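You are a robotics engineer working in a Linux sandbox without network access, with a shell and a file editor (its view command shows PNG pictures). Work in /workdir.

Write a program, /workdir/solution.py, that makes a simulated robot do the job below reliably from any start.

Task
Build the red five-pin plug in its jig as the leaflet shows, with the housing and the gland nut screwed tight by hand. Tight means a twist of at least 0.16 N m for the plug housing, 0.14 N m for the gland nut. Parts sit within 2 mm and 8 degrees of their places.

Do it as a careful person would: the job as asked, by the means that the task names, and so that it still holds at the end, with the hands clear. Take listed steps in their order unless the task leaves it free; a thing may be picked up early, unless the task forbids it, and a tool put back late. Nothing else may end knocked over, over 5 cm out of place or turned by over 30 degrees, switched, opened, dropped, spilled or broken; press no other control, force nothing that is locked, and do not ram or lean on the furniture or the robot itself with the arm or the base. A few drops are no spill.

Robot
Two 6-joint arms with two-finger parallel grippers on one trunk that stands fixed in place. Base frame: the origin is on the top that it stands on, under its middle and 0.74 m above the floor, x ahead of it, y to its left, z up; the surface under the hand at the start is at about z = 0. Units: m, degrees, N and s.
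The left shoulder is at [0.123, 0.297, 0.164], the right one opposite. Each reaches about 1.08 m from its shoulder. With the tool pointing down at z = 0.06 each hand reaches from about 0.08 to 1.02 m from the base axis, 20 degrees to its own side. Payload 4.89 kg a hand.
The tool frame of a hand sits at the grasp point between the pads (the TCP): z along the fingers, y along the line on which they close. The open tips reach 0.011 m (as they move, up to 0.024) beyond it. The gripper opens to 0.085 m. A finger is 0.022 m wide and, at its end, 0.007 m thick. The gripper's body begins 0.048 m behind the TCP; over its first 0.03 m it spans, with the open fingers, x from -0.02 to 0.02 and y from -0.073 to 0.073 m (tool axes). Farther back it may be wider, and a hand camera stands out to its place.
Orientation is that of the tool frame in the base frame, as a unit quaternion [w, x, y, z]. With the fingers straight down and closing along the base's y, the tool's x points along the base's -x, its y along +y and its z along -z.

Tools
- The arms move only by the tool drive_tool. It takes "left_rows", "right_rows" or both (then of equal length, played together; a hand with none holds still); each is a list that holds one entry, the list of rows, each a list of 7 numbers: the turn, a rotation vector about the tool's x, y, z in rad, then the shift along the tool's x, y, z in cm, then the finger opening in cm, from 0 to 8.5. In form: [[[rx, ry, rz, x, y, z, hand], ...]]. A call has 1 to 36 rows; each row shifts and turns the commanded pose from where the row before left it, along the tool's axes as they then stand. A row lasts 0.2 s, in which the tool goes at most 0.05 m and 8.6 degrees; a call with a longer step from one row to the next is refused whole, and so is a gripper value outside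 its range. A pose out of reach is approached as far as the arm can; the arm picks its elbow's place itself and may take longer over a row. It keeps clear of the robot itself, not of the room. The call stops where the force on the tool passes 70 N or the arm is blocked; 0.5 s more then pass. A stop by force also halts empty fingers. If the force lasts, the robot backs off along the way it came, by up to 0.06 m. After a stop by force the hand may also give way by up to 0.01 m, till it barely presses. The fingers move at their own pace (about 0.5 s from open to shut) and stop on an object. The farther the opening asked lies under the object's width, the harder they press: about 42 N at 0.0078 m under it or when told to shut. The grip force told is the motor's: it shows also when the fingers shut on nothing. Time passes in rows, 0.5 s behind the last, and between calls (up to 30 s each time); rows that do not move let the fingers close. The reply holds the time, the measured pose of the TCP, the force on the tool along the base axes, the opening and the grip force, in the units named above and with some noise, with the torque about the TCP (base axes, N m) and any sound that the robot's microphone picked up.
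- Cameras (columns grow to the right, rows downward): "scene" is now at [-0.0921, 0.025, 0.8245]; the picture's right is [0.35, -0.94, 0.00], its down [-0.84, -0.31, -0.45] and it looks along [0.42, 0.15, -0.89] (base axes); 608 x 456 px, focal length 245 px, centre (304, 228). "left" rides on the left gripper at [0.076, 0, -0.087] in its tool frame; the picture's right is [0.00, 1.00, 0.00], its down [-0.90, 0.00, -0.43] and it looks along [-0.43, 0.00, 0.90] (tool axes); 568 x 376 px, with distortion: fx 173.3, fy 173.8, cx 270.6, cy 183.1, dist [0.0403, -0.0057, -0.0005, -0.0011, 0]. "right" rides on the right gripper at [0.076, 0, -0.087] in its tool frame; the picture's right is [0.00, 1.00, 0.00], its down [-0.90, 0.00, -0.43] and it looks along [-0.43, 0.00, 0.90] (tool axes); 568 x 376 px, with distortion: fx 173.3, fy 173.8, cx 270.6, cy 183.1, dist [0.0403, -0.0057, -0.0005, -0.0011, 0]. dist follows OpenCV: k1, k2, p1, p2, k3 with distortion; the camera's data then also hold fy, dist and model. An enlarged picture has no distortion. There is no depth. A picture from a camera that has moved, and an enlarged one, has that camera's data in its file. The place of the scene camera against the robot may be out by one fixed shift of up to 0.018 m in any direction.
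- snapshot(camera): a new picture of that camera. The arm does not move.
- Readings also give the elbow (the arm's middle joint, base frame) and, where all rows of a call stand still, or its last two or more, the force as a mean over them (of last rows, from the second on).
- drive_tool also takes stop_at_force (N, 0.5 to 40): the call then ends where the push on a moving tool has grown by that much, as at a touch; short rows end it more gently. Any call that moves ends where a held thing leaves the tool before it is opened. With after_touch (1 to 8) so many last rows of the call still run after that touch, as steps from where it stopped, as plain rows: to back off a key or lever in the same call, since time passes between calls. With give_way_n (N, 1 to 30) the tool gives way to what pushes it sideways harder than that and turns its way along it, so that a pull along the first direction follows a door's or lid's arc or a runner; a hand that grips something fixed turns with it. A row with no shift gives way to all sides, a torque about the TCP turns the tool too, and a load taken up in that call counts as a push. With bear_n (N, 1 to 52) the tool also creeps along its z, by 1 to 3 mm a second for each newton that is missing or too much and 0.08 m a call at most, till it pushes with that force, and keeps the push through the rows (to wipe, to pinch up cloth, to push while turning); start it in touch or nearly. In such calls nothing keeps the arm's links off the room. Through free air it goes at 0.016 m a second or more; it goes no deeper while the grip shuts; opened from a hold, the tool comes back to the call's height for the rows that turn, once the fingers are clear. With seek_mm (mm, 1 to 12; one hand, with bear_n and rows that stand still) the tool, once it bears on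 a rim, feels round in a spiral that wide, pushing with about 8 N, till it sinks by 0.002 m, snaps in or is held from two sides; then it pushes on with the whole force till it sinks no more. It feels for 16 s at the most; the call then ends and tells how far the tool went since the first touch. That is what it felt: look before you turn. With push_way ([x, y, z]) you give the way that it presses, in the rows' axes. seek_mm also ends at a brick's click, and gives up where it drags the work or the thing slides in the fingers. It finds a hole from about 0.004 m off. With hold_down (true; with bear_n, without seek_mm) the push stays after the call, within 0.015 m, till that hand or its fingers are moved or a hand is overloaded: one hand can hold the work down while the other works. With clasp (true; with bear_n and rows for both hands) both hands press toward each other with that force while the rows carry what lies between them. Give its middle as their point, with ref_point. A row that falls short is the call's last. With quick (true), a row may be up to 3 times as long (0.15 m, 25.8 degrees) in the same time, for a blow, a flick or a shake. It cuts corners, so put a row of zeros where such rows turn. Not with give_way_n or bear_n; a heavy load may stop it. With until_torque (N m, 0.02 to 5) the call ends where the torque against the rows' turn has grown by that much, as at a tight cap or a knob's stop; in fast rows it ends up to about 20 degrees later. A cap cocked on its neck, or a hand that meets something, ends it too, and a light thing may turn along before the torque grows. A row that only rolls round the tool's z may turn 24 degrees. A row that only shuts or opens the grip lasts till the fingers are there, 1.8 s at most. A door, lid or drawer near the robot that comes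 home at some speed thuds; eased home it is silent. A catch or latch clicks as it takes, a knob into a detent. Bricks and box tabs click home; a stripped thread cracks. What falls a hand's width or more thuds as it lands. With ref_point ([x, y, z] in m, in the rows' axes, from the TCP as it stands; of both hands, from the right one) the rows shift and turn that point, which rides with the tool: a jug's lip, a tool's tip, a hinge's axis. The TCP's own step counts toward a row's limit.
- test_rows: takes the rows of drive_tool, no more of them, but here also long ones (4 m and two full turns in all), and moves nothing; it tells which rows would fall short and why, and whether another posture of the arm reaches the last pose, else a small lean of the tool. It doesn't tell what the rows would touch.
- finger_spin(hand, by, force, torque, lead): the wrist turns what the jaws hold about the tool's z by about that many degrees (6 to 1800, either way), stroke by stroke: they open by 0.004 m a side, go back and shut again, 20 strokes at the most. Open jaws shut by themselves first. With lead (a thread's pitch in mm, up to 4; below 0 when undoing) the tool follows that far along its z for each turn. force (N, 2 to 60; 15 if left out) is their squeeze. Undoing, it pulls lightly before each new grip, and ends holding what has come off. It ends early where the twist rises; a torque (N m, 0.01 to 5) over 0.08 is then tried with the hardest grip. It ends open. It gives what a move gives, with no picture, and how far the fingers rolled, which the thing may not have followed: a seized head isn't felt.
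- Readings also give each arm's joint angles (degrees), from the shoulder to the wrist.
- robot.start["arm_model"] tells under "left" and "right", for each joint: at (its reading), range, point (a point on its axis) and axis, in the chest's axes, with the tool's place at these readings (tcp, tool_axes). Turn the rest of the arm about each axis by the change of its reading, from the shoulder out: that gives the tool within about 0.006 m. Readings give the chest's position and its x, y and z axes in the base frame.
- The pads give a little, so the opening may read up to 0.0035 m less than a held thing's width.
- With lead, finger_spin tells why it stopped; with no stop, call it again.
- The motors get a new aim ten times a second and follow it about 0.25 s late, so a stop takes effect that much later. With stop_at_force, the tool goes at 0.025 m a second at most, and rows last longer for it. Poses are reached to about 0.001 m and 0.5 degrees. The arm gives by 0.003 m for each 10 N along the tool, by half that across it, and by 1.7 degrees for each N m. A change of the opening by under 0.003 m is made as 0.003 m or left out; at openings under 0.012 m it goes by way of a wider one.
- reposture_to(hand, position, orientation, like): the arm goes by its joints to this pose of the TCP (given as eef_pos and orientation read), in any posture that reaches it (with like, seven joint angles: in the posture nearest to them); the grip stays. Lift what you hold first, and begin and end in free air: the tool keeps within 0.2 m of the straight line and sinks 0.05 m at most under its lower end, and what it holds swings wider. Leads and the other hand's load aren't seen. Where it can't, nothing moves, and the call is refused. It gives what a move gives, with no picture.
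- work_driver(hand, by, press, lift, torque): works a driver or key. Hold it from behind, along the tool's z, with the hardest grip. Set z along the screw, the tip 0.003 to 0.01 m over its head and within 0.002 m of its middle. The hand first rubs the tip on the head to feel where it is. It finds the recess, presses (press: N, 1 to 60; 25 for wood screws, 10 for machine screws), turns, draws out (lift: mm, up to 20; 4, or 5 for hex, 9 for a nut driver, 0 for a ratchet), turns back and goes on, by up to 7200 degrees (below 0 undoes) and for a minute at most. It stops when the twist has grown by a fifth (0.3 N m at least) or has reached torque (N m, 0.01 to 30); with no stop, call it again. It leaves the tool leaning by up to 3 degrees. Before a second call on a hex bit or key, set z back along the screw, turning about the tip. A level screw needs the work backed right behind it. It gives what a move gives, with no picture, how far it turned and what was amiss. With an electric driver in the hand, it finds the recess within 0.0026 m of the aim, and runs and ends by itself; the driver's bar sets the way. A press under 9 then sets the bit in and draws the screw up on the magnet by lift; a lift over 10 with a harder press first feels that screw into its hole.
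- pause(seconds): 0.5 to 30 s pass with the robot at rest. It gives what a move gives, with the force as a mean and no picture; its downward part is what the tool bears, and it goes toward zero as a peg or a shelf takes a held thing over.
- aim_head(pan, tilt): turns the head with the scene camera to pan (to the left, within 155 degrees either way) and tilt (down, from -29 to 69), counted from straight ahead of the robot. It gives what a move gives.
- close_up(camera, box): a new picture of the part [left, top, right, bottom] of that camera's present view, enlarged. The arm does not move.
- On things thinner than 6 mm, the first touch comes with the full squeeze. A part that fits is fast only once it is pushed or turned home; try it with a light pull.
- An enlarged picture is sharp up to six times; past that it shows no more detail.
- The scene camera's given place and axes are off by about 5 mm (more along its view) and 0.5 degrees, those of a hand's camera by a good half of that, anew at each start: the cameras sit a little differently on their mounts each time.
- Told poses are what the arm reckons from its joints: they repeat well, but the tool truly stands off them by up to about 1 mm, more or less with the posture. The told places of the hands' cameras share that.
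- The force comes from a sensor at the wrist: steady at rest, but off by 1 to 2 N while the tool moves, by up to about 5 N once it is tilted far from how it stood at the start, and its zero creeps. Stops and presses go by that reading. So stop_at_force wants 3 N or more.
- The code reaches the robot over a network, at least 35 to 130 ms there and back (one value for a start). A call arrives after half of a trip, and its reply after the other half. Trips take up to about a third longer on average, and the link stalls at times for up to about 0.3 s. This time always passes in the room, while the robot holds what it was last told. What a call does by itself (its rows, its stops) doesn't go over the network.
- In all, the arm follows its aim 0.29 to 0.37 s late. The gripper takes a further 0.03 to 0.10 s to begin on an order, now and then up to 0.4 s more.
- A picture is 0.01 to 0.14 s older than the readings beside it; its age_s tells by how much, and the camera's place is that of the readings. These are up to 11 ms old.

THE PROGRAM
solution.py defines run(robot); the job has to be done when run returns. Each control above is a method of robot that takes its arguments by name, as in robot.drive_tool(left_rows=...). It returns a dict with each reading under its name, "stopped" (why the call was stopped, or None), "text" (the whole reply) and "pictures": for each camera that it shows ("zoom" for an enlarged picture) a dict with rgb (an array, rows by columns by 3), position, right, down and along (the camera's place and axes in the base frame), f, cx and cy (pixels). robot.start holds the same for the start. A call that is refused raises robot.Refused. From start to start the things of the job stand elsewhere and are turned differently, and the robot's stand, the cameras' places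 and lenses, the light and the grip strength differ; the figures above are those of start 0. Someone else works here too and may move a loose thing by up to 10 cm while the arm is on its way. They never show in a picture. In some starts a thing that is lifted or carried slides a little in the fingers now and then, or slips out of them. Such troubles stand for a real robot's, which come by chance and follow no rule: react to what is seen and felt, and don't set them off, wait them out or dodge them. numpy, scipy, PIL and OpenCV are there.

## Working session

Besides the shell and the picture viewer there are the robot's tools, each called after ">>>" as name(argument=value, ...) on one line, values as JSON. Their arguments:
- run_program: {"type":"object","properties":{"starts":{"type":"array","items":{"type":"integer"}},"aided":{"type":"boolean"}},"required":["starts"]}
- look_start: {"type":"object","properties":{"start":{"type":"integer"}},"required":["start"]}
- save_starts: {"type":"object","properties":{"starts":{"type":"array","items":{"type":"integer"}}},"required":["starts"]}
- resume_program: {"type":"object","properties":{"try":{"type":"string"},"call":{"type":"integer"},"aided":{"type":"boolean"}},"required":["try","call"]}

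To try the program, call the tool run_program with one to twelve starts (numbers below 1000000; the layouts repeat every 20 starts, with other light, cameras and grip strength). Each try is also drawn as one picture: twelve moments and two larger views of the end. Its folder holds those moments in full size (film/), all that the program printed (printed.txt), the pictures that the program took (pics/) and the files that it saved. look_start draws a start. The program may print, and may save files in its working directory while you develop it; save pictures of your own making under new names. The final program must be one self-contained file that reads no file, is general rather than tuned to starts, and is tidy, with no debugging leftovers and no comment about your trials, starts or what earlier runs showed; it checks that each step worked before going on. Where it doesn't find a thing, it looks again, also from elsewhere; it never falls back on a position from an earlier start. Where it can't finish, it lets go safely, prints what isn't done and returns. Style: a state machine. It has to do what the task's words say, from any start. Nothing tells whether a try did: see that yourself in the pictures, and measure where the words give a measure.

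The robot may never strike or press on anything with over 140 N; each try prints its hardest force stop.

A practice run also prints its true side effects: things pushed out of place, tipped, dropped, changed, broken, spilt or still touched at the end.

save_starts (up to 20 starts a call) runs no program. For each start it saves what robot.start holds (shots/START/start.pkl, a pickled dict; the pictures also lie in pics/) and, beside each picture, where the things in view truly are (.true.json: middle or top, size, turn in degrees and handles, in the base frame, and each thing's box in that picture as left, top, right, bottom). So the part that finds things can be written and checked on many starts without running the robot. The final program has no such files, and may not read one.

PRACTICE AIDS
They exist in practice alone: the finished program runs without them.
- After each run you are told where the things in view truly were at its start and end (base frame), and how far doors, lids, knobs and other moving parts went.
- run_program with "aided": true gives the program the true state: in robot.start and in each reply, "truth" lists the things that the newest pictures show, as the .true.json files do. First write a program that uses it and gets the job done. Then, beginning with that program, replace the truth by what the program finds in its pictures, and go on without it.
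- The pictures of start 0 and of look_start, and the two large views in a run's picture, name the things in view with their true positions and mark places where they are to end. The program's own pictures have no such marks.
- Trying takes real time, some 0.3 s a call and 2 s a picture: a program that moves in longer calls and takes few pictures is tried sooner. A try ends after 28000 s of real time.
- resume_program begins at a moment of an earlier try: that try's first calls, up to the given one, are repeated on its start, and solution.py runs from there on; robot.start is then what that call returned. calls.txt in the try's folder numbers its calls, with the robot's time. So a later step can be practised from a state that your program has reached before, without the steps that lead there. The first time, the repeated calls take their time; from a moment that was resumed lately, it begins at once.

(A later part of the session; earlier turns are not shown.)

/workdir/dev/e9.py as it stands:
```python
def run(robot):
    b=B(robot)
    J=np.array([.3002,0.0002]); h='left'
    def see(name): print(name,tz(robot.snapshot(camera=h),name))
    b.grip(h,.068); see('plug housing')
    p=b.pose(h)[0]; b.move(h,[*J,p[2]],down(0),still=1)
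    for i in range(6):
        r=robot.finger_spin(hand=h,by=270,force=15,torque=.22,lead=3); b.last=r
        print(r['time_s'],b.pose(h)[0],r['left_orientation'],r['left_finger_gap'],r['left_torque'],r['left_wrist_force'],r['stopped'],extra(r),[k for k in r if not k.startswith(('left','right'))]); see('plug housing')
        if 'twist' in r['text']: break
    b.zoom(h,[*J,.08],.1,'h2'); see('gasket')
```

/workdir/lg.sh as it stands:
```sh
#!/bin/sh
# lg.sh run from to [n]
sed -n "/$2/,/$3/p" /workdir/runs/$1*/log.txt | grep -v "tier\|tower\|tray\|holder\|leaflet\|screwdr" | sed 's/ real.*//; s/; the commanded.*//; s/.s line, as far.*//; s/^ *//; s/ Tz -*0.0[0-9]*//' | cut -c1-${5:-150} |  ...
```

```bash
cd /workdir && cat src/f_job.py
```

```text
# ---------------------------------------------------------------- the steps


@dataclass
class Step:
    """One step of the leaflet. Heights count from the jig's floor to the part's foot."""

    shape: Shape
    base: Shape             # what it is put on
    seat: float             # its height when fitted
    caught: float           # below this height it may be let go
    tips: float             # how far above its foot the fingertips hold it
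    width: float            # between the pads
    squeeze: float = 0.0    # the opening asked for
    aside: float = 0.0      # from its axis to the middle of the grip
    hole: int = None        # of the shroud
    lead: float = 0.0       # of its thread
    twist: float = 0.0      # N m, to which it is tightened

    def grasp(self, spin, pitch, side=1):
        """The hand's pose in the part's frame; a leaning hand holds it near the pads' lower corner."""
        along = np.clip(pitch / 4, -7, 7)
        height = self.tips + (11 - abs(along)) * abs(np.sin(np.radians(pitch)))
        return (turn(z=spin) @ shift(0, side * self.aside, height) @ turn(y=pitch)
                @ shift(-along, 0, finger_reach(self.width)) @ FINGERS_DOWN)


STEPS = [
    Step(SHROUD, JIG, seat=0, caught=2, tips=28, width=56),
    Step(GASKET, SHROUD, seat=37, caught=52.2, tips=2.6, width=5.5, aside=25.3),
    Step(EARTH_PIN, SHROUD, seat=4, caught=25, tips=59, width=11, hole=0),
    *(Step(THIN_PIN, SHROUD, seat=4, caught=25, tips=59, width=8.6, hole=hole) for hole in (2, 3, 1, 4)),
    Step(RETAINER, SHROUD, seat=53, caught=56, tips=3.5, width=45),
    Step(HOUSING, SHROUD, seat=43, caught=52, tips=18, width=56.8, lead=3, twist=0.3),
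    Step(SEAL, HOUSING, seat=97, caught=100, tips=10.5, width=20.5, squeeze=17),
    Step(RING, HOUSING, seat=106, caught=109, tips=4.5, width=26.6),
    Step(NUT, HOUSING, seat=98, caught=107, tips=8, width=36.7, lead=2, twist=0.26),
]

# ---------------------------------------------------------------- the job


class Job:
    """The state machine: each state is a method that returns the next one."""

    HIGH = 380.0
    CARRY = 85.0
    HEADINGS = range(-105, 106, 15)

    def __init__(self, robot):
        self.robot = robot
        self.left, self.right = self.arms = [Arm(robot, side) for side in ("left", "right")]
        self.arm = None
        self.bench = Bench()
        self.jig = None
        self.todo = list(STEPS)
        self.fitted = []
        self.target = self.grasp = self.held = None
        self.tries = {}

    def run(self):
        state = self.raise_hands
        try:
            while state:
                state = state()
        except (Trouble, self.robot.Refused) as trouble:
            self.give_up(trouble)

    # -------- helpers

    @property
    def step(self):
        return self.todo[0]

    def count(self, what, most):
        """Counts a try within the present step, and gives up after too many."""
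        self.tries[what] = self.tries.get(what, 0) + 1
        if self.tries[what] > most:
            raise Trouble(f"too many tries to {what}")
        return self.tries[what]

    def assembly(self, arm):
        """The jig and the fitted parts as (shape, pose), where this arm sees them."""
        jig = self.jig if arm.jig is None else arm.jig
        return [(JIG, jig)] + [(shape, jig @ frame) for shape, frame in self.fitted]

    def assembly_top(self, arm):
        return max(frame[2, 3] + shape.height for shape, frame in self.assembly(arm))

    def seat(self, arm):
        """Where the present part belongs."""
        step = self.step
        base = [frame for shape, frame in self.assembly(arm) if shape is step.base][0]
        place = HOLE_SPOTS[step.hole] if step.hole is not None else (0, 0)
        return at_height(base @ shift(*place), arm.jig[2, 3] + step.seat)

    def obstacles(self, arm):
        return np.vstack([self.bench.obstacles(), *(apply(frame, shape.shell) for shape, frame in self.assembly(arm))])

    def arms_for(self, point):
        return self.arms if point[1] > self.jig[1, 3] + 90 else self.arms[::-1]

    def use(self, arm):
        """Makes this the working arm, and takes the other one out of its way."""
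        if self.arm not in (arm, None):
            self.park(self.arm)
        self.arm = arm

    def park(self, arm):
        self.travel(arm, pointing_down(340, self.jig[1, 3] + arm.sign * 380, 330))

    def way(self, arm, start, end, held=None):
        """Up, across and down from one pose to another, clear of all that stands on the bench."""
        floor = max(self.CARRY, self.assembly_top(arm) + 12)
        lowest = np.array([[-11, 0, 25], [11, 0, 25]])
        if held is not None:
            lowest = np.vstack([lowest, apply(held, self.step.shape.shell)])
        height = max(max(frame[2, 3], floor + frame[2, 3] - apply(frame, lowest)[:, 2].min()) for frame in (start, end))
        for height in (height, max(height, self.HIGH)):
            first, last = at_height(start, height), at_height(end, height)
            if all(clearance(between(first, last, share), arm.gap, self.bench.leaflet) > 0 for share in np.arange(0.1, 1, 0.1)):
                break
        return [*arm.way_round(first, last), end]

    def travel(self, arm, target, opening=None):
        if apart(arm.aim, target) < 15 and abs(arm.yaw - heading(target)) < 10:
            return arm.move(target, opening=opening)
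        return arm.move(*self.way(arm, arm.aim, target, self.held), opening=opening)

    def view_of(self, arm, point, size, height, ahead=50.0, spin=0.0):
        """Takes a picture of a point from the first viewpoint that is free and in reach."""
        self.use(arm)
        obstacles = self.obstacles(arm)
        for pitch, yaw in product((0, 15, 30), (0, -40, 40, -80, 80)):
            tool = standing(*point, spin + yaw) @ turn(y=pitch) @ shift(ahead, 0, height) @ FINGERS_DOWN
            if abs(spin + yaw) < 115 and clearance(tool, 85, obstacles) > 10 \
                    and arm.can_reach(self.way(arm, arm.aim, tool)) and self.travel(arm, tool, opening=85):
                return arm.look(point, size)
        return None

    def missing_shapes(self):
        return list(dict.fromkeys(step.shape for step in self.todo))

    def best_sighting(self):
        return next((sighting for sighting in self.bench.loose if sighting.shape is self.step.shape), None)

    # -------- getting ready

    def raise_hands(self):
        for arm in self.arms:
            arm.move(pointing_down(*origin(arm.aim)[:2], self.HIGH), opening=85)
        for arm in self.arms[::-1] if self.left.aim[1, 3] < 200 else self.arms:
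            if not arm.move(pointing_down(340, arm.sign * 380, self.HIGH)):
                raise Trouble("an arm is blocked")
        return self.find_jig

    def find_jig(self):
        for arm, x, y in ((self.right, 260, 50), (self.right, 260, -150), (self.left, 260, 250), (self.left, 340, 50)):
            arm.move(pointing_down(x + 40, y, self.HIGH))
            view = arm.look([x, y, 0], 400)
            self.bench.record(view)
            for _, frame in spot(view, JIG, shift(z=JIG.FLOOR), 0.7)[:4]:
                frame, support = measure(view, JIG, frame, 6.0)
                if support > 0.5:
                    self.jig, self.arm = frame, arm
                    self.park(self.left if arm is self.right else self.right)
                    return self.calibrate_cameras
            arm.move(pointing_down(340, arm.sign * 380, self.HIGH))
        raise Trouble("the jig is not to be seen")

    def calibrate_cameras(self):
        """Finds for each camera how it sits on its mount, and where its arm has the jig."""
        self.count("calibrate the cameras", 4)
        arm = next(arm for arm in (self.arm, *self.arms) if arm.jig is None)
        self.use(arm)
        middle, views = origin(self.jig), []
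        self.travel(arm, pointing_down(*middle[:2], 130), opening=85)
        for yaw, ahead, pitch in ((0, 0, 0), (70, 0, 0), (70, 55, 0), (-70, 55, 0), (-70, 0, 0), (0, 0, 30)):
            tool = standing(*middle[:2], 95, yaw) @ shift(ahead) @ turn(y=pitch) @ FINGERS_DOWN
            if arm.can_reach([tool]) and arm.move(tool, settle=2):
                views.append(arm.look(middle + 6 * UP, 125))
        if len(views) >= 4:
            mount, jig, misfit = calibrate(views, self.jig)
            if misfit < 0.25:
                arm.mount, arm.jig = mount, best_turn(views[0], JIG, jig, JIG.SECTOR)
                self.jig = arm.jig
                self.take_stock(self.tiles(arm))
        return self.calibrate_cameras if any(arm.jig is None for arm in self.arms) else self.search

    def tiles(self, arm):
        """The middles of the pictures that cover an arm's side of the station."""
        x, y, _ = origin(self.jig)
        return [np.array([x + ahead, y + (260 if arm is self.left else -170), 0]) for ahead in (110, -90)]

    def take_stock(self, points, spin=0.0):
        for point in points:
            view = self.view_of(self.arms_for(point)[0], point, 300, 310, spin=spin)
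            if view:
                self.bench.survey(view, self.missing_shapes(), self.jig)

    # -------- fetching a part

    def search(self):
        """Looks for the present part, where it was last and then all over the station."""
        if self.best_sighting():
            return self.approach
        attempt = self.count("find it", 6)
        points = [point for arm in self.arms for point in self.tiles(arm)]
        if self.target:
            last = origin(at_height(self.target.frame, 0))
            points = [last] + sorted(points, key=lambda point: np.linalg.norm(point - last))
        for point in points:
            self.take_stock([point], spin=(0, 60, -60)[(attempt - 1) % 3])
            if self.best_sighting():
                return self.approach
        return self.search

    def placings(self, arm, held):
        """Hand poses that put the held part on its seat, the easiest first."""
        seat = self.seat(arm)
        tool = seat @ inverse(held)
        spins = [0] if self.step.shape.keyed else [yaw - heading(tool) for yaw in self.HEADINGS]
        tools = [seat @ turn(z=spin) @ inverse(held) for spin in spins]
        tools = [tool for tool in tools if abs(heading(tool)) < 115]
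        rooms = [min(clearance(tool, self.step.width + 14, self.bench.leaflet), 20) for tool in tools]
        return [tools[i] for i in np.argsort([abs(heading(tool)) - 10 * room for tool, room in zip(tools, rooms)]) if rooms[i] > 0]

    def hover(self, tool, frame):
        """A pose above a grasp from which the part is seen well."""
        return at_height(tool, max(tool[2, 3] + 30, frame[2, 3] + self.step.shape.height + 50, self.CARRY + 15))

    def plan(self, sighting):
        """The arm and the grasp with the most room and the least leaning that are in reach."""
        step, frame = self.step, sighting.frame
        obstacles = self.obstacles(self.arm)
        obstacles = obstacles[np.linalg.norm(obstacles - origin(frame), axis=1) < 90 + 2 * obstacles[:, 2]]
        options = []
        for yaw, pitch, side in product(self.HEADINGS, (0, 15, 30, 45), (1, -1) if step.aside else (1,)):
            grasp = step.grasp(yaw - bearing(frame[:3, 0]), pitch, side)
            room = clearance(frame @ grasp, step.width + 14, obstacles)
            last = heading(self.seat(self.arm) @ grasp) if step.shape.keyed else 0
            if room > 0.5 and abs(last) < 110:
                cost = 15 * max(0, 5 - room) + pitch + (abs(yaw) + abs(last)) / 8 + max(abs(yaw), abs(last)) / 20
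                options += [(cost + 70 * rank, arm, grasp) for rank, arm in enumerate(self.arms_for(origin(frame)))]
        for _, arm, grasp in sorted(options, key=lambda option: option[0]):
            tool, held = frame @ grasp, inverse(grasp)
            if np.linalg.norm((tool @ [0, 0, -240, 1])[:2] - arm.foot) < 200:
                continue
            hover = self.hover(tool, frame)
            for place in self.placings(arm, held)[:1]:
                self.use(arm)
                if arm.can_reach([*self.way(arm, arm.aim, hover), tool, *self.way(arm, tool, place, held)]):
                    return arm, grasp
        raise Trouble("no way to take hold of it")

    def approach(self):
        """Goes above the part and looks at it, until it is found where the plan had it."""
        self.count("get at it", 14)
        self.target = target = self.best_sighting()
        arm, self.grasp = self.plan(target)
        shape = target.shape
        if not self.travel(arm, self.hover(target.frame @ self.grasp, target.frame), opening=85):
            return self.approach
        view = arm.look(apply(target.frame, shape.plain.middle), max(2 * shape.radius, shape.height, 45) + 35)
        self.bench.forget(target)
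        rivals = [other for other in self.missing_shapes() if other.colour == shape.colour]
        seen = [new for new in self.bench.survey(view, rivals, self.jig) if new.shape is shape]
        if not seen:
            return self.search
        found = min(seen, key=lambda new: apart(new.frame, target.frame))
        spin = wrap(bearing(found.frame[:3, 0]) - bearing(target.frame[:3, 0]))
        if apart(found.frame, target.frame) > 5 or abs(spin) > 10:
            return self.approach
        self.target = found
        return self.pick

    def holds(self):
        return self.arm.gap > (self.step.width + self.step.squeeze) / 2

    def pick(self):
        self.count("pick it up", 8)
        arm, step, hover = self.arm, self.step, self.arm.aim
        tool = self.target.frame @ self.grasp
        above = at_height(tool, hover[2, 3])
        arm.move(above, opening=step.width + 14, settle=2)
        if not arm.feel(origin(tool) - origin(arm.aim), 6, step=4) and abs(arm.grip(step.squeeze) - step.width) < 2.2:
            self.bench.forget(self.target)
            self.held = inverse(self.grasp)
            return self.carry
        arm.grip(step.width + 14)
        arm.move(above)
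        return self.approach

    # -------- fitting it

    def carry(self):
        """Brings the part above its seat."""
        self.count("carry it", 12)
        arm = self.arm
        lift = max(self.assembly_top(arm) + 20, self.CARRY) - self.seat(arm)[2, 3]
        ways = ([*self.way(arm, arm.aim, shift(z=lift) @ tool, self.held), tool] for tool in self.placings(arm, self.held))
        way = next((way for way in ways if arm.can_reach(way)), None)
        if way is None:
            raise Trouble("its seat is out of reach")
        arrived = arm.move(*way[:-1], settle=2)
        if not self.holds():
            return self.lost
        return self.line_up if arrived else self.carry

    def line_up(self):
        """Measures how the part sits in the fingers."""
        arm, step, shape = self.arm, self.step, self.step.shape
        view = arm.look(apply(arm.tool @ self.held, shape.middle), max(2 * shape.radius, 0.8 * shape.height) + 25)
        frame, pads = view.tool @ self.held, view.tool @ shift(z=finger_reach(step.width) - 4)
        fits = [fit_pose([view], shape, frame, freedom + [4 * shape.keyed], pivot=pads, tries=4000)
                for freedom in ([2, 1, 3, 1.5, 3], [6, 1.5, 9, 3, 14])]
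        frame, support = fits[int(fits[1][1] > fits[0][1] + 0.03)]
        self.held = inverse(view.tool) @ frame
        return self.insert

    def foot_height(self):
        return (self.arm.tool @ self.held)[2, 3] - self.arm.jig[2, 3]

    def insert(self):
        """Lowers the part until it touches, and tells by its height whether it went in."""
        attempt = self.count("fit it", 6)
        arm, step, hover = self.arm, self.step, self.arm.aim
        tool = min(self.placings(arm, self.held), key=lambda tool: abs(heading(tool) - arm.yaw))
        if attempt > 2:
            tool = shift(*apply(turn(z=137 * attempt), [0.9, 0, 0])) @ tool
        entry = self.assembly_top(arm) + 4 - self.seat(arm)[2, 3]
        arm.move(shift(z=entry + 8) @ tool, shift(z=entry) @ tool, step=10, settle=0)
        depth = entry + 3
        if step.hole is not None:
            depth = min(depth, apply(arm.aim, UP * finger_reach(step.width))[2] - self.assembly_top(arm) - 2.5)
        touched = arm.feel(-depth * UP, 4, step=2.5)
        if touched and self.holds() and self.foot_height() > step.caught and not step.aside:
            arm.seek(2 if attempt < 3 else 4, 8)
        if not self.holds():
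            return self.lost
        if self.foot_height() < step.caught:
            return self.release
        arm.move(at_height(arm.aim, hover[2, 3]), settle=2)
        return self.line_up if self.holds() else self.lost

    def release(self):
        arm, step = self.arm, self.step
        if step.aside:
            arm.move(shift(z=1) @ arm.aim, settle=0)
        arm.grip(step.width + (9 if step.aside else 13))
        self.held = None
        if step.lead and tilt(arm.aim) > 177:
            return self.screw
        self.withdraw()
        return self.screw if step.lead else self.inspect

    def withdraw(self):
        arm = self.arm
        top = max(self.seat(arm)[2, 3] + self.step.shape.height, self.assembly_top(arm))
        arm.move(at_height(arm.aim, max(arm.aim[2, 3] + 10, top + 45)), settle=0)

    def screw(self):
        """Turns the part home by hand, until the wrist feels that it is tight."""
        self.count("tighten it", 3)
        arm, step = self.arm, self.step
        x, y, z = origin(self.seat(arm))
        tool = pointing_down(x, y, z + 6 + step.tips + finger_reach(step.width), np.clip(arm.yaw, -105, 105))
        arm.move(at_height(tool, max(arm.aim[2, 3], tool[2, 3])), opening=step.width + 13, settle=0)
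        if arm.aim[2, 3] > tool[2, 3] + 3 and arm.feel(origin(tool) - origin(arm.aim), 6, step=4):
            raise Trouble("the fingers do not get round it")
        tight = arm.spin(1500, step.lead, step.twist)
        self.withdraw()
        return self.inspect if tight else self.screw

    def inspect(self):
        """Looks whether the part sits where it belongs."""
        arm, step = self.arm, self.step
        shape, seat = step.shape, self.seat(arm)
        middle = apply(seat, UP * shape.height * 0.7)
        arm.move(pointing_down(*middle[:2], arm.aim[2, 3], np.clip(arm.yaw, -60, 60)), opening=85, settle=2)
        view = arm.look(middle, max(2 * shape.radius, 30) + 30)
        loose, _ = fit_pose([view], shape, seat, [1, 1, 8, 6, 6, 4 * shape.keyed], self.assembly(arm), tries=3000)
        frame, support = fit_pose([view], shape, seat, [1.5, 1.5, 0, 0, 0, 4 * shape.keyed], self.assembly(arm))
        self.fitted.append((shape, inverse(arm.jig) @ frame))
        print(f"{shape.name}: fitted")
        self.todo.pop(0)
        self.target, self.tries = None, {}
        return self.search if self.todo else self.finish

    def lost(self):
        print(f"{self.step.shape.name}: slipped out of the fingers")
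        self.target = Sighting(0, self.step.shape, self.arm.tool @ self.held)
        self.held = None
        self.arm.accept_pose()
        return self.search

    # -------- ending

    def finish(self):
        self.park(self.arm)
        print("The plug is built.")

    def give_up(self, trouble):
        print(f"Stopped: {trouble}. Not done: {', '.join(step.shape.name for step in self.todo)}.")


def run(robot):
    Job(robot).run()
```

```bash
cd /workdir && ls runs/019_start3 | head -20; ls runs/019_start3/film; ls runs/019_start3 | wc -l; cat runs/019_start3/printed.txt | head -30; cat dev/ov.py dev/sub.py dev/off.py; cat layouts.txt | cut -c1-220 | head -50
```

```text
calls.txt
film
film.png
log.txt
p001.pkl
p002.pkl
p003.pkl
p004.pkl
p005.pkl
p006.pkl
p007.pkl
p008.pkl
p009.pkl
p010.pkl
p011.pkl
p012.pkl
p013.pkl
p014.pkl
p015.pkl
p016.pkl
00_0s.png
01_24s.png
02_50s.png
03_79s.png
04_109s.png
05_156s.png
06_198s.png
07_250s.png
08_327s.png
09_443s.png
10_589s.png
11_761s.png
178
gasket: slipped out of the fingers
The plug is built.
real 1360 s, pictures 67
exec(open('/workdir/dev/off.py').read())
run=glob.glob('/workdir/runs/'+sys.argv[1]+'*')[0]; cols=int(sys.argv[2]); sc=float(sys.argv[3]); ims=[]
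for n in sys.argv[4:]:
    v=load(run+'/p%03d.pkl'%int(n)); ims.append(show(v,[],sc,n))
sheet(ims,cols)
def sub(f,a,b):
    f='/workdir/src/'+f
    import glob; f=glob.glob(f+'*')[0]
    s=open(f).read(); assert s.count(a)==1,(f,a,s.count(a)); open(f,'w').write(s.replace(a,b))
def cut(f,a,b,new):
    import glob; f=glob.glob('/workdir/src/'+f+'*')[0]
    s=open(f).read(); assert s.count(a)==1,(f,a,s.count(a)); i=s.index(a); j=s.index(b,i+1) if b else len(s); open(f,'w').write(s[:i]+new+s[j:])
import sys,glob,pickle,time,os
for n in ('a_base','b_shapes','c_vision','d_arm','e_bench','f_job'): exec(open(f'/workdir/src/{n}.py').read())
np.set_printoptions(precision=2,suppress=True,linewidth=200)
NAMES={'plug shroud':SHROUD,'plug housing':HOUSING,'gland nut':NUT,'pin retainer':RETAINER,'gasket':GASKET,'cable seal':SEAL,'clamp ring':RING,'thick earth pin':EARTH_PIN,'thin pin':THIN_PIN}
def load(f,mount=None,gap=85):
    d=pickle.load(open(f,'rb'))
    if 'picture' in d: v=View(d['picture'],d['tcp'],d['gap'],d.get('mount',np.zeros(6)) if mount is None else mount); v.raw=d['picture']['rgb']
    else: v=View(d,d['tcp']*1000,gap,np.zeros(6) if mount is None else mount); v.raw=d['rgb']
    v.d=d; return v
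PAL=np.array([[0,0,0],[0,120,0],[0,0,255],[255,128,0],[200,0,0],[255,255,0],[40,40,40],[255,255,255]],np.uint8)
def show(v,items=(),sc=1.5,txt='',crop=None):
    im=cv2.resize(v.raw,None,fx=sc,fy=sc,interpolation=cv2.INTER_CUBIC)
    for sh,fr in items:
        e=Edges(v,sh,fr,.5)
        if not len(e.points): continue
        w=e.match(np.zeros(len(e.points)),.2)[0]
        for u,q in zip((e.pixels+.5)*sc-.5,w): cv2.circle(im,(int(u[0]*16),int(u[1]*16)),13,(0,255,255) if q>.4 else (255,0,255),-1,cv2.LINE_AA,4)
    cv2.putText(im,txt,(4,14),0,.45,(255,255,0),1); return im
def sheet(ims,cols,name='/workdir/v.png'):
    H=max(i.shape[0] for i in ims)+2; W=max(i.shape[1] for i in ims)+2
    ims=[np.pad(i,((0,H-i.shape[0]),(0,W-i.shape[1]),(0,0))) for i in ims]
    while len(ims)%cols: ims.append(ims[0]*0)
    cv2.imwrite(name,np.vstack([np.hstack(ims[i:i+cols]) for i in range(0,len(ims),cols)])[:,:,::-1])
def conv(x):
    x=np.array(x); m=inverse(CAMERA)@shift(*(origin(CAMERA)+x[:3]))@turn(*x[3:])@pose(rotation=CAMERA[:3,:3]); return np.r_[origin(m),rotation_vector(m)]
M2={'left':conv([0.843,0.305,-3.33,-0.48,0.012,0.106]),'right':conv([-0.646,0.272,3.709,0.179,0.006,-0.032])}
def resp(v,P,T):
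    if not hasattr(v,'gx'): v.gx=cv2.Sobel(v.rgb,cv2.CV_32F,1,0,ksize=1)/2; v.gy=cv2.Sobel(v.rgb,cv2.CV_32F,0,1,ksize=1)/2
    u=v.project(P); t=unit(v.project(P+.05*T)-u); g=u.astype(np.float32).reshape(-1,u.shape[-2],2); t=t.reshape(g.shape)
    G=np.linalg.norm(cv2.remap(v.gx,g,None,cv2.INTER_CUBIC)*t[...,1:]-cv2.remap(v.gy,g,None,cv2.INTER_CUBIC)*t[...,:1],axis=-1)
    return (G/(G+10)).reshape(u.shape[:-1])
def rimscan(items,sh,w=1.6,quiet=False):
    g=np.arange(-w,w+.01,.1); DR,DZ=np.meshgrid(g,g,indexing='ij'); maps=[]
    groups={}
    for r,z,mid in sh.rims: groups.setdefault((round(r,2),round(z,2),bool(np.any(mid))),[]).append(mid)
    for (r,z,_),mids in groups.items():
        S=0;N=0
        for mid in mids:
          for v,fr in items:
            P,T=circle(r,z,60,mid); ok=v.sees(apply(fr,P),[(sh,fr)])
            if sh is JIG: ok&=(P[:,0]<0)|(abs(P[:,1])>5)
            if ok.sum()<2: continue
            o=np.cross(T,UP)[ok]; Q=P[ok]+DR.reshape(-1,1,1)*o+DZ.reshape(-1,1,1)*UP
            S=S+resp(v,apply(fr,Q),T[ok]@fr[:3,:3].T).sum(1); N+=ok.sum()
        if N<10: print('  rim',r,z,'unseen'); continue
        S=(S/N).reshape(DR.shape); mx=cv2.dilate(S,np.ones((5,5))); pk=sorted([(S[i,j],r+g[i],z+g[j]) for i,j in zip(*np.nonzero(S==mx))])[::-1][:2]
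        print('  rim',r,z,'n',N,'here %.2f'%S[len(g)//2,len(g)//2],' '.join('(%.1f,%.1f)%.2f'%(a,b,s) for s,a,b in pk))
0 [0.4834, 0.4854, 0.331] [0.5617, -0.0121, 0.3105] [20.2, 63.4] [-0.0921  0.025   0.8245] 245.1 173.3 173.3
     plug shroud [0.316, 0.352, 0.031] -99.0 [0.056, 0.06, 0.053]
     pin retainer [0.373, -0.035, 0.01] -78.0 [0.045, 0.045, 0.012]
     gasket [0.234, 0.367, 0.007] -99.0 [0.057, 0.057, 0.006]
     cable seal [0.386, -0.099, 0.013] -78.0 [0.021, 0.021, 0.018]
     clamp ring [0.397, -0.149, 0.01] -78.0 [0.027, 0.027, 0.012]
     plug housing [0.329, 0.436, 0.036] -99.0 [0.057, 0.057, 0.063]
     gland nut [0.248, 0.453, 0.017] -99.0 [0.037, 0.037, 0.025]
     five-pin plug leaflet [0.588, 0.102, 0.133] -94.0 [0.42, 0.193, 0.265]
     gland tray [0.384, -0.089, 0.007] -78.0 [0.21, 0.1, 0.014]
     housing tray [0.282, 0.401, 0.007] -99.0 [0.2, 0.2, 0.014]
1 [0.552, 0.0994, 0.2703] [0.4782, -0.423, 0.3223] [-1.6, 63.0] [-0.0871 -0.0021  0.8249] 306.2 173.3 173.3
     plug shroud [0.397, 0.157, 0.031] -103.0 [0.056, 0.06, 0.053]
     pin retainer [0.449, -0.138, 0.01] -100.0 [0.045, 0.045, 0.012]
     gasket [0.317, 0.177, 0.007] -103.0 [0.057, 0.057, 0.006]
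     cable seal [0.438, -0.202, 0.013] -100.0 [0.021, 0.021, 0.018]
     clamp ring [0.429, -0.253, 0.01] -100.0 [0.027, 0.027, 0.012]
     thick earth pin [0.203, -0.205, 0.038] -122.0 [0.011, 0.011, 0.067]
     plug housing [0.416, 0.24, 0.036] -103.0 [0.057, 0.057, 0.063]
     gland nut [0.337, 0.261, 0.017] -103.0 [0.037, 0.037, 0.025]
     five-pin plug leaflet [0.622, -0.002, 0.133] -90.0 [0.42, 0.193, 0.265]
     scorched tier [0.38, -0.54, 0.021] -90.0 [0.054, 0.054, 0.041]
     housing tray [0.367, 0.208, 0.007] -103.0 [0.2, 0.2, 0.014]
     socket tier [0.38, -0.64, 0.021] -90.0 [0.054, 0.054, 0.041]
     tower lid [0.275, -0.54, 0.007] -90.0 [0.054, 0.054, 0.013]
     gland tray [0.44, -0.192, 0.007] -100.0 [0.21, 0.1, 0.014]
     charger tier [0.275, -0.64, 0.015] -90.0 [0.054, 0.054, 0.029]
     tower leaflet [0.614, -0.78, 0.133] -90.0 [0.42, 0.193, 0.265]
2 [0.6296, 0.0336, 0.2794] [0.6529, -0.428, 0.3047] [6.2, 63.9] [-0.0889  0.0077  0.8239] 304.1 173.3 173.3
     plug shroud [0.292, 0.161, 0.031] -63.0 [0.056, 0.06, 0.053]
     pin retainer [0.358, -0.177, 0.01] -92.0 [0.045, 0.045, 0.012]
     gasket [0.218, 0.124, 0.007] -63.0 [0.057, 0.057, 0.006]
     cable seal [0.355, -0.242, 0.013] -92.0 [0.021, 0.021, 0.018]
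     clamp ring [0.354, -0.294, 0.01] -92.0 [0.027, 0.027, 0.012]
     thick earth pin [0.202, -0.145, 0.038] -78.0 [0.011, 0.011, 0.067]
     plug housing [0.253, 0.236, 0.036] -63.0 [0.057, 0.057, 0.063]
     gland nut [0.178, 0.202, 0.017] -63.0 [0.037, 0.037, 0.025]
     five-pin plug leaflet [0.579, -0.029, 0.133] -92.0 [0.42, 0.193, 0.265]
     tower leaflet [0.614, -0.78, 0.133] -90.0 [0.42, 0.193, 0.265]
3 [0.5143, 0.2243, 0.308] [0.529, -0.1869, 0.3413] [19.9, 66.7] [-0.097   0.0228  0.8204] 266.9 173.3 173.3
     plug shroud [0.315, 0.295, 0.031] -77.0 [0.056, 0.06, 0.053]
     pin retainer [0.316, -0.045, 0.01] -88.0 [0.045, 0.045, 0.012]
     gasket [0.235, 0.276, 0.007] -77.0 [0.057, 0.057, 0.006]
     cable seal [0.319, -0.11, 0.013] -88.0 [0.021, 0.021, 0.018]
     clamp ring [0.321, -0.162, 0.01] -88.0 [0.027, 0.027, 0.012]
     plug housing [0.295, 0.377, 0.036] -77.0 [0.057, 0.057, 0.063]
     gland nut [0.214, 0.361, 0.017] -77.0 [0.037, 0.037, 0.025]
     five-pin plug leaflet [0.512, 0.086, 0.133] -91.0 [0.42, 0.193, 0.265]
     housing tray [0.266, 0.327, 0.007] -77.0 [0.2, 0.2, 0.014]
     gland tray [0.318, -0.1, 0.007] -88.0 [0.21, 0.1, 0.014]
```

```bash
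cd /workdir && ./lg.sh 019_start3 '^SEARCH .gasket' '^SEARCH .earth' 130 170
```

```text
SEARCH [gasket] #79
APPROACH [gasket] #79
#80 test eft hand would fall short: row 6, 7, 8, 9 (row 6: the arm would meet the robot's body; short by 0.005 m and 0.0 degrees; another posture of the arm reaches the l
#81 test left hand would fall short: row 8 (row 8: the arm would meet the robot's body; short by 0.004 m and 0.0 degrees; another posture of the arm reaches the last pose
#82 test left hand would fall short: row 8, 9 (row 8: the arm would meet the robot's body; short by 0.066 m and 0.0 degrees; another posture of the arm reaches the last p
#83 test left hand would fall short: row 8 (row 8: the arm would meet the robot's body; short by 0.009 m and 0.0 degrees; another posture of the arm reaches the last pose
#84 test left hand would fall short: row 6, 7, 8, 9 (row 6: the arm would meet the robot's body; short by 0.01 m and 0.0 degrees; another posture of the arm reaches the l
plan left heading 15 lean 0
#86 148s drive l [240.2 251.9 100.8] gap 84.9 F [1.1, -0.8, -0.3]  
picture p021 at [234.1 276.6   6.9]
seen gasket 1.88 [234.5 276.5   4. ] yaw 0.0 tilt 0.0
PICK [gasket] #87
#88 150s drive l [241.1 252.4 100.7] gap 19.5 F [0.6, -0.4, 0.5]  
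#89 155s drive l [240.8 251.9  31.4] gap 19.5 F [0.4, 0.0, 0.2]  
#90 156s drive l [241.2 251.6  33.6] gap 0.0 F [-1.8, 0.3, 8.7]  
#91 158s drive l [241.2 251.7  33.7] gap 20.1 F [0.2, 0.4, 0.0]  
#92 160s drive l [240.  252.4 100.2] gap 20.1 F [-0.1, -0.2, -0.1]  
APPROACH [gasket] #92
#93 test eft hand would fall short: row 6, 7, 8, 9 (row 6: the arm would meet the robot's body; short by 0.005 m and 0.0 degrees; another posture of the arm reaches the l
#94 test left hand would fall short: row 8 (row 8: the arm would meet the robot's body; short by 0.004 m and 0.0 degrees; another posture of the arm reaches the last pose
#95 test left hand would fall short: row 8, 9 (row 8: the arm would meet the robot's body; short by 0.065 m and 0.0 degrees; another posture of the arm reaches the last p
#96 test left hand would fall short: row 8 (row 8: the arm would meet the robot's body; short by 0.009 m and 0.0 degrees; another posture of the arm reaches the last pose
#97 test left hand would fall short: row 6, 7, 8, 9 (row 6: the arm would meet the robot's body; short by 0.01 m and 0.0 degrees; another posture of the arm reaches the l
plan left heading 15 lean 0
#99 162s drive l [240.1 252.4 100.2] gap 85.2 F [0.0, -0.1, 0.2]  
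picture p022 at [234.5 276.5   6.9]
TRUE gasket [234. 278.   7.] yaw -77.0 tilt 0 [0.004, 0.01]
seen gasket 1.87 [234.1 278.2   4. ] yaw 0.0 tilt 0.0
PICK [gasket] #100
#101 164s drive l [240.  253.7 100.1] gap 19.2 F [0.7, -0.6, -0.4]  
#102 169s drive l [240.1 253.6  31.6] gap 19.2 F [0.3, -0.1, 0.6]  
#103 170s drive l [240.4 253.5  33.5] gap 0.0 F [-0.1, 0.0, 7.2]  
#104 172s drive l [240.4 253.6  33.6] gap 20.1 F [1.1, -0.3, 0.2]  
#105 173s drive l [239.7 253.6 100.5] gap 20.1 F [0.3, -0.1, 0.6]  
APPROACH [gasket] #105
#106 test eft hand would fall short: row 6, 7, 8, 9 (row 6: the arm would meet the robot's body; short by 0.007 m and 0.0 degrees; another posture of the arm reaches the 
#107 test left hand would fall short: row 8 (row 8: the arm would meet the robot's body; short by 0.006 m and 0.0 degrees; another posture of the arm reaches the last pos
#108 test left hand would fall short: row 8, 9 (row 8: the arm would meet the robot's body; short by 0.069 m and 0.0 degrees; another posture of the arm reaches the last 
#109 test left hand would fall short: row 8 (row 8: the arm would meet the robot's body; short by 0.01 m and 0.0 degrees; another posture of the arm reaches the last pose
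#110 test eft hand would fall short: row 6, 7, 8, 9 (row 6: the arm would meet the robot's body; short by 0.012 m and 0.0 degrees; another posture of the arm reaches the 
plan left heading 15 lean 0
#112 176s drive l [239.8 253.6 100.6] gap 85.2 F [0.1, -0.1, 0.5]  
picture p023 at [234.1 278.2   6.9]
TRUE gasket [234. 279.   7.] yaw -77.0 tilt 0 [0.004, 0.01]
seen gasket 1.96 [233.5 279.4   4. ] yaw 0.0 tilt 0.0
PICK [gasket] #113
#114 178s drive l [239.8 255.1 100.5] gap 19.2 F [0.0, -0.2, -0.5]  
#115 182s drive l [239.5 254.7  33.1] gap 19.2 F [0.0, 0.1, -0.2]  
#116 184s drive l [239.6 254.8  33.6] gap 0.0 F [-0.8, -1.0, 3.8]  
#117 185s drive l [239.6 254.8  32.6] gap 20.1 F [0.2, -0.3, 0.7]  
#118 186s drive l [239.  255.5 101.9] gap 20.1 F [0.0, 0.2, 0.1]  
APPROACH [gasket] #118
#119 test eft hand would fall short: row 6, 7, 8, 9 (row 6: the arm would meet the robot's body; short by 0.007 m and 0.0 degrees; another posture of the arm reaches the 
#120 test left hand would fall short: row 8 (row 8: the arm would meet the robot's body; short by 0.007 m and 0.0 degrees; another posture of the arm reaches the last pos
#121 test left hand would fall short: row 8, 9 (row 8: the arm would meet the robot's body; short by 0.07 m and 0.0 degrees; another posture of the arm reaches the last p
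#122 test left hand would fall short: row 8 (row 8: the arm would meet the robot's body; short by 0.011 m and 0.0 degrees; another posture of the arm reaches the last pos
#123 test eft hand would fall short: row 6, 7, 8, 9 (row 6: the arm would meet the robot's body; short by 0.012 m and 0.0 degrees; another posture of the arm reaches the 
#124 test left hand would fall short: row 8 (row 8: the arm would meet the robot's body; short by 0.003 m and 0.0 degrees; another posture of the arm reaches the last pos
#125 test left hand would fall short: row 8 (row 8: the arm would meet the robot's body; short by 0.026 m and 0.0 degrees; another posture of the arm reaches the last pos
#126 test left hand would fall short: row 8 (row 8: the arm would meet the robot's body; short by 0.019 m and 0.0 degrees; another posture of the arm reaches the last pos
plan left heading 30 lean 0
#128 190s drive l [246.8 257.6 100.1] gap 84.9 F [0.0, -0.5, 0.1]  
picture p024 at [233.5 279.4   6.9]
TRUE gasket [234. 276.   7.] yaw -76.0 tilt 0 [0.004, 0.01]
seen gasket 1.87 [233.8 276.2   4. ] yaw 0.0 tilt 0.0
PICK [gasket] #129
#130 192s drive l [247.1 253.3 100.2] gap 19.5 F [-0.9, -0.4, -0.1]  
#131 196s drive l [247.4 253.8  31.1] gap 19.5 F [0.3, -0.3, -0.5]  
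#132 198s drive l [247.4 253.7  31.3] gap 5.1 F [0.5, -0.5, 1.8]  
CARRY [gasket] #132
#134 199s drive l [247.8 254.1  33.6] gap 0.0 F [0.0, -0.6, 3.1] stopped in row 2 (left hand): the force on the tool passed its limit at 70 N (the readings are from after
LOST [gasket] #134
>> gasket: slipped out of the fingers
SEARCH [gasket] #134
#136 203s drive l [285.2 275.5 309.4] gap 85.2 F [0.2, -0.4, -0.3]  ['stops so far: 1, the hardest at 70 N']
picture p025 at [235.1 276.1   0. ]
seen gasket 2.66 [233.8 276.7   4. ] yaw 0.0 tilt 0.0
seen gland nut 2.69 [213.9 361.8   4. ] yaw 0.0 tilt 0.0
seen housing 2.26 [294.6 378.    4. ] yaw 0.0 tilt 0.0
APPROACH [gasket] #137
#138 test left hand would fall short: row 7, 8, 9 (row 7: the arm would meet the robot's body; short by 0.025 m and 0.0 degrees; another posture of the arm reaches the la
#139 test left hand would fall short: row 8 (row 8: the arm would meet the robot's body; short by 0.006 m and 0.0 degrees; another posture of the arm reaches the last pos
#140 test left hand would fall short: row 8, 9 (row 8: the arm would meet the robot's body; short by 0.069 m and 0.0 degrees; another posture of the arm reaches the last 
#141 test left hand would fall short: row 8 (row 8: the arm would meet the robot's body; short by 0.011 m and 0.0 degrees; another posture of the arm reaches the last pos
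#142 test left hand would fall short: row 7, 8, 9 (row 7: the arm would meet the robot's body; short by 0.034 m and 0.0 degrees; another posture of the arm reaches the la
plan left heading 15 lean 0
#144 211s drive l [240.  252.   99.4] gap 85.2 F [0.1, 0.4, 1.0]  ['stops so far: 1, the hardest at 70 N']
picture p026 at [233.8 276.7   6.9]
seen gasket 1.90 [234.2 276.5   4. ] yaw 0.0 tilt 0.0
PICK [gasket] #145
#146 214s drive l [241.  252.3  99.4] gap 19.2 F [0.3, 0.2, 0.0]  ['stops so far: 1, the hardest at 70 N']
#147 218s drive l [240.9 252.   30.7] gap 19.2 F [0.1, 0.2, 0.2]  ['stops so far: 1, the hardest at 70 N']
#148 219s drive l [240.9 252.   30.6] gap 5.7 F [0.3, 0.2, 0.1]  ['stops so far: 1, the hardest at 70 N']
CARRY [gasket] #148
#150 223s drive l [200.2  74.7 111. ] gap 5.7 F [0.3, 0.3, 0.1]  ['stops so far: 1, the hardest at 70 N']
LINE_UP [gasket] #150
picture p027 at [200.2 100.   86.8]
TRUE gasket [201. 100.  89.] yaw -94.0 tilt 1 [0.085, 0.092]
fit gasket [2, 1, 3, 1.5, 3, 0] moved [1.  0.7 0.5] -> [201.2 100.7  84.4] yaw -15.0 tilt 0.6 support 0.58
fit gasket [6, 1.5, 9, 3, 14, 0] moved [1.  0.8 0.5] -> [201.3 100.8  84.4] yaw -15.0 tilt 0.5 support 0.58
INSERT [gasket] #151
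#152 225s drive l [199.3  74.4  94.4] gap 5.7 F [0.5, -1.0, 0.4]  ['stops so far: 1, the hardest at 70 N']
#153 226s drive l [199.3  74.4  88.8] gap 5.7 F [0.6, 0.3, 0.4] stopped in row 5 (left hand): TOUCH; 
RELEASE [gasket] #153
#154 228s drive l [199.1  74.2  90. ] gap 5.7 F [-0.2, 0.0, -0.3]  ['stops so far: 1, the hardest at 70 N']
#155 229s drive l [199.1  74.3  90. ] gap 14.7 F [-0.5, 0.0, -0.1]  ['stops so far: 1, the hardest at 70 N']
#156 230s drive l [199.   74.5 109.6] gap 14.7 F [0.5, 0.2, -0.4]  ['stops so far: 1, the hardest at 70 N']
INSPECT [gasket] #156
#157 231s drive l [200.4  99.8 109.4] gap 85.2 F [0.6, -0.4, 0.1]  ['stops so far: 1, the hardest at 70 N']
picture p028 at [200.5 100.2  52.3]
TRUE gasket [201.  99.  52.] yaw -97.0 tilt 0 [0.049, 0.055]
fit gasket [1, 1, 8, 6, 6, 0] moved [ 0.5 -0.4 -0.2] -> [201.   99.7  48.3] yaw -179.0 tilt 0.5 support 0.63
fit gasket [1.5, 1.5, 0, 0, 0, 0] moved [ 0.5 -0.4  0. ] -> [201.   99.7  48.5] yaw -179.0 tilt 0.0 support 0.61
>> gasket: fitted
SEARCH [earth pin] #158
```

```bash
cd /workdir && ls runs; ls dev; grep -il gasket dev/*.py; for r in runs/00[3-9]* runs/01[0-3]*; do echo $r $(wc -l < $r/calls.txt) $(grep -ci gasket $r/printed.txt); done
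```

```text
002_start2
003_start2
004_start2
005_start2
006_start2
007_start2
008_start2
009_start2
010_start2
011_start2
012_start2
013_start2
014_start0
014_start1
014_start11
014_start13
014_start15
014_start16
014_start17
014_start18
014_start3
014_start4
014_start5
014_start9
015_start10
015_start12
015_start14
015_start17
015_start19
015_start6
015_start7
015_start8
016_start4
017_start2
018_start2
019_start0
019_start13
019_start15
019_start3
cal1.py
col.py
e1.py
e10.py
e11.py
e2.py
e3.py
e4.py
e5.py
e6.py
e7.py
e8.py
e9.py
hook.py
lib0.py
m2.pkl
off.py
ov.py
pk.py
prof.py
s1.py
s2.py
s3.py
s4.py
sub.py
t1.py
t10.py
t2.py
t3.py
t4.py
t5.py
t6.py
t7.py
t8.py
t9.py
tile.py
top.py
vis0.py
dev/e1.py
dev/e5.py
dev/e7.py
dev/e9.py
dev/hook.py
dev/off.py
dev/s4.py
dev/t2.py
dev/t5.py
dev/t6.py
dev/top.py
runs/003_start2 36 2
runs/004_start2 85 0
runs/005_start2 74 0
runs/006_start2 63 0
runs/007_start2 160 0
runs/008_start2 107 0
runs/009_start2 37 0
runs/010_start2 115 0
runs/011_start2 126 1
runs/012_start2 166 0
runs/013_start2 177 1
```

View /workdir/runs/019_start3/film.png

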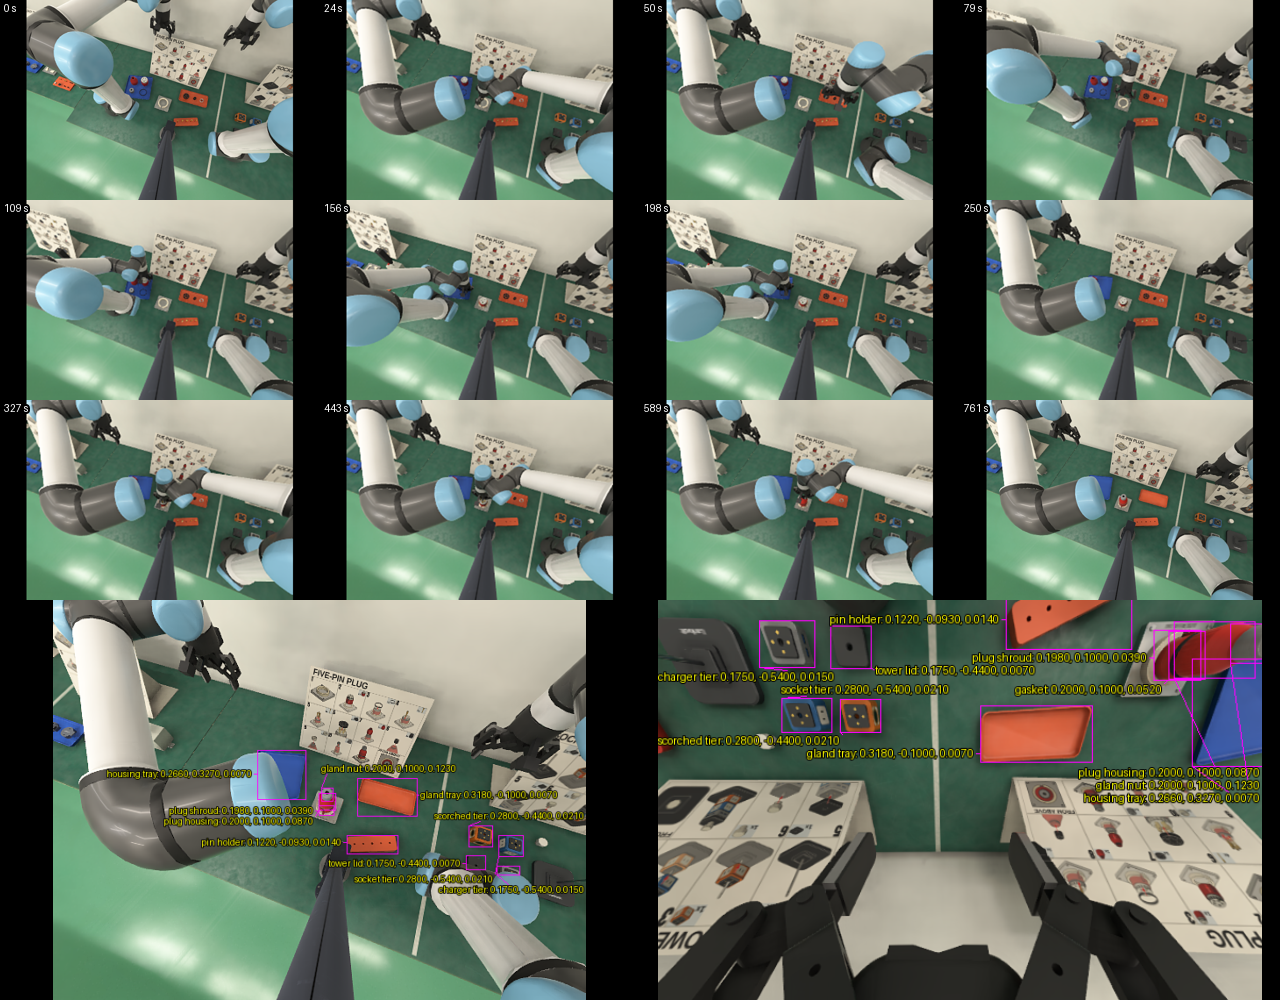

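```bash
cd /workdir && grep -n -i -B2 -A14 gasket dev/e5.py | cut -c1-200 | head -50; echo ======; grep -n -i -A12 gasket dev/e7.py | cut -c1-200 | head -40; echo =====;  grep -n -i -A12 gasket dev/e9.py | cut -c1-200 | head -40
```

```text
5-    b.move('left',[.3,.3,.38],down()); b.move('right',[.3,-.3,.38],down())
6-    P=np.array([.3,0,.2])
7:    jobs={'left':[('shroud',[.292,.161],.032,.056,.0,27),('housing',[.253,.236],.018,.057,0,27),('nut',[.178,.202],.014,.037,0,-18),('gasket',[.218,.124],.0052,.057,.054,27)],
8-          'right':[('ret',[.358,-.177],.008,.045,0,90),('seal',[.355,-.242],.014,.021,.019,90),('ring',[.354,-.294],.009,.027,.025,90),('thick',[.202,-.145],.058,.011,0,90+12),('thin',[.189,-.086],.
9-    for h,o,sg in (('left','right',1),('right','left',-1)):
10-        b.move(h,[.3,.25*sg,.25],down())
11-        b.move(o,[.3,-.3*sg,.25],down(90*sg))
12-        Ro=Rz(90*sg)@Ry(-90)@DOWN   # tool z towards the holder, camera underneath
13-        b.move(o,[.3,-.2*sg,.25],Ro,gap=.085)
14-        print(b.last[o+'_joint angles'])
15-        for name,xy,ztip,w,g,yaw in jobs[h]:
16-            z=ztip+reach(w)
17-            b.move(h,[*xy,.15],down(yaw),gap=min(.085,w+.016))
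18-            b.move(h,[*xy,z],down(yaw),step=.02,still=1)
19-            b.zoom(h,[*xy,ztip],w*1.5+.02,name+'_pre')
20-            b.grip(h,g)
21-            b.move(h,[*xy,.15],down(yaw),step=.02)
======
14:    # gasket by its wall
15-    G=np.array([.218,.124]); rw=.0252; z=.0068+reach(.006)
16-    b.move(h,[G[0],G[1]+rw,.12],down(0),gap=.02); b.move(h,[G[0],G[1]+rw,z],down(0),step=.02,still=2); b.zoom(h,[*G,.007],.08,'g0')
17-    b.grip(h,0); b.zoom(h,[*G,.007],.08,'g1')
18-    b.move(h,[G[0],G[1]+rw,z+.08],down(0),step=.02,still=1); b.zoom(h,[*G,.087],.08,'g2')
19-    b.move(h,[J[0],J[1]+rw,z+.08],down(0),step=.02,still=1)
20:    b.move(h,[J[0],J[1]+rw,z+.065],down(0),step=.02,still=1); b.zoom(h,[*J,.07],.08,'g3'); r=robot.snapshot(camera=h); print(tz(r,'gasket'))
21:    b.move(h,[J[0],J[1]+rw,z+.05],down(0),step=.001,stop_at_force=4); b.zoom(h,[*J,.065],.08,'g4'); r=robot.snapshot(camera=h); print(tz(r,'gasket'))
22-    p=b.pose(h)[0]; b.move(h,p+[0,0,.001],down(0))
23:    b.grip(h,.014); b.zoom(h,[*J,.065],.08,'g5'); r=robot.snapshot(camera=h); print(tz(r,'gasket'))
24:    b.move(h,p+[0,0,.03],down(0)); b.zoom(h,[*J,.06],.08,'g6'); r=robot.snapshot(camera=h); print(tz(r,'gasket'))
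=====
11:    b.zoom(h,[*J,.08],.1,'h2'); see('gasket')
```

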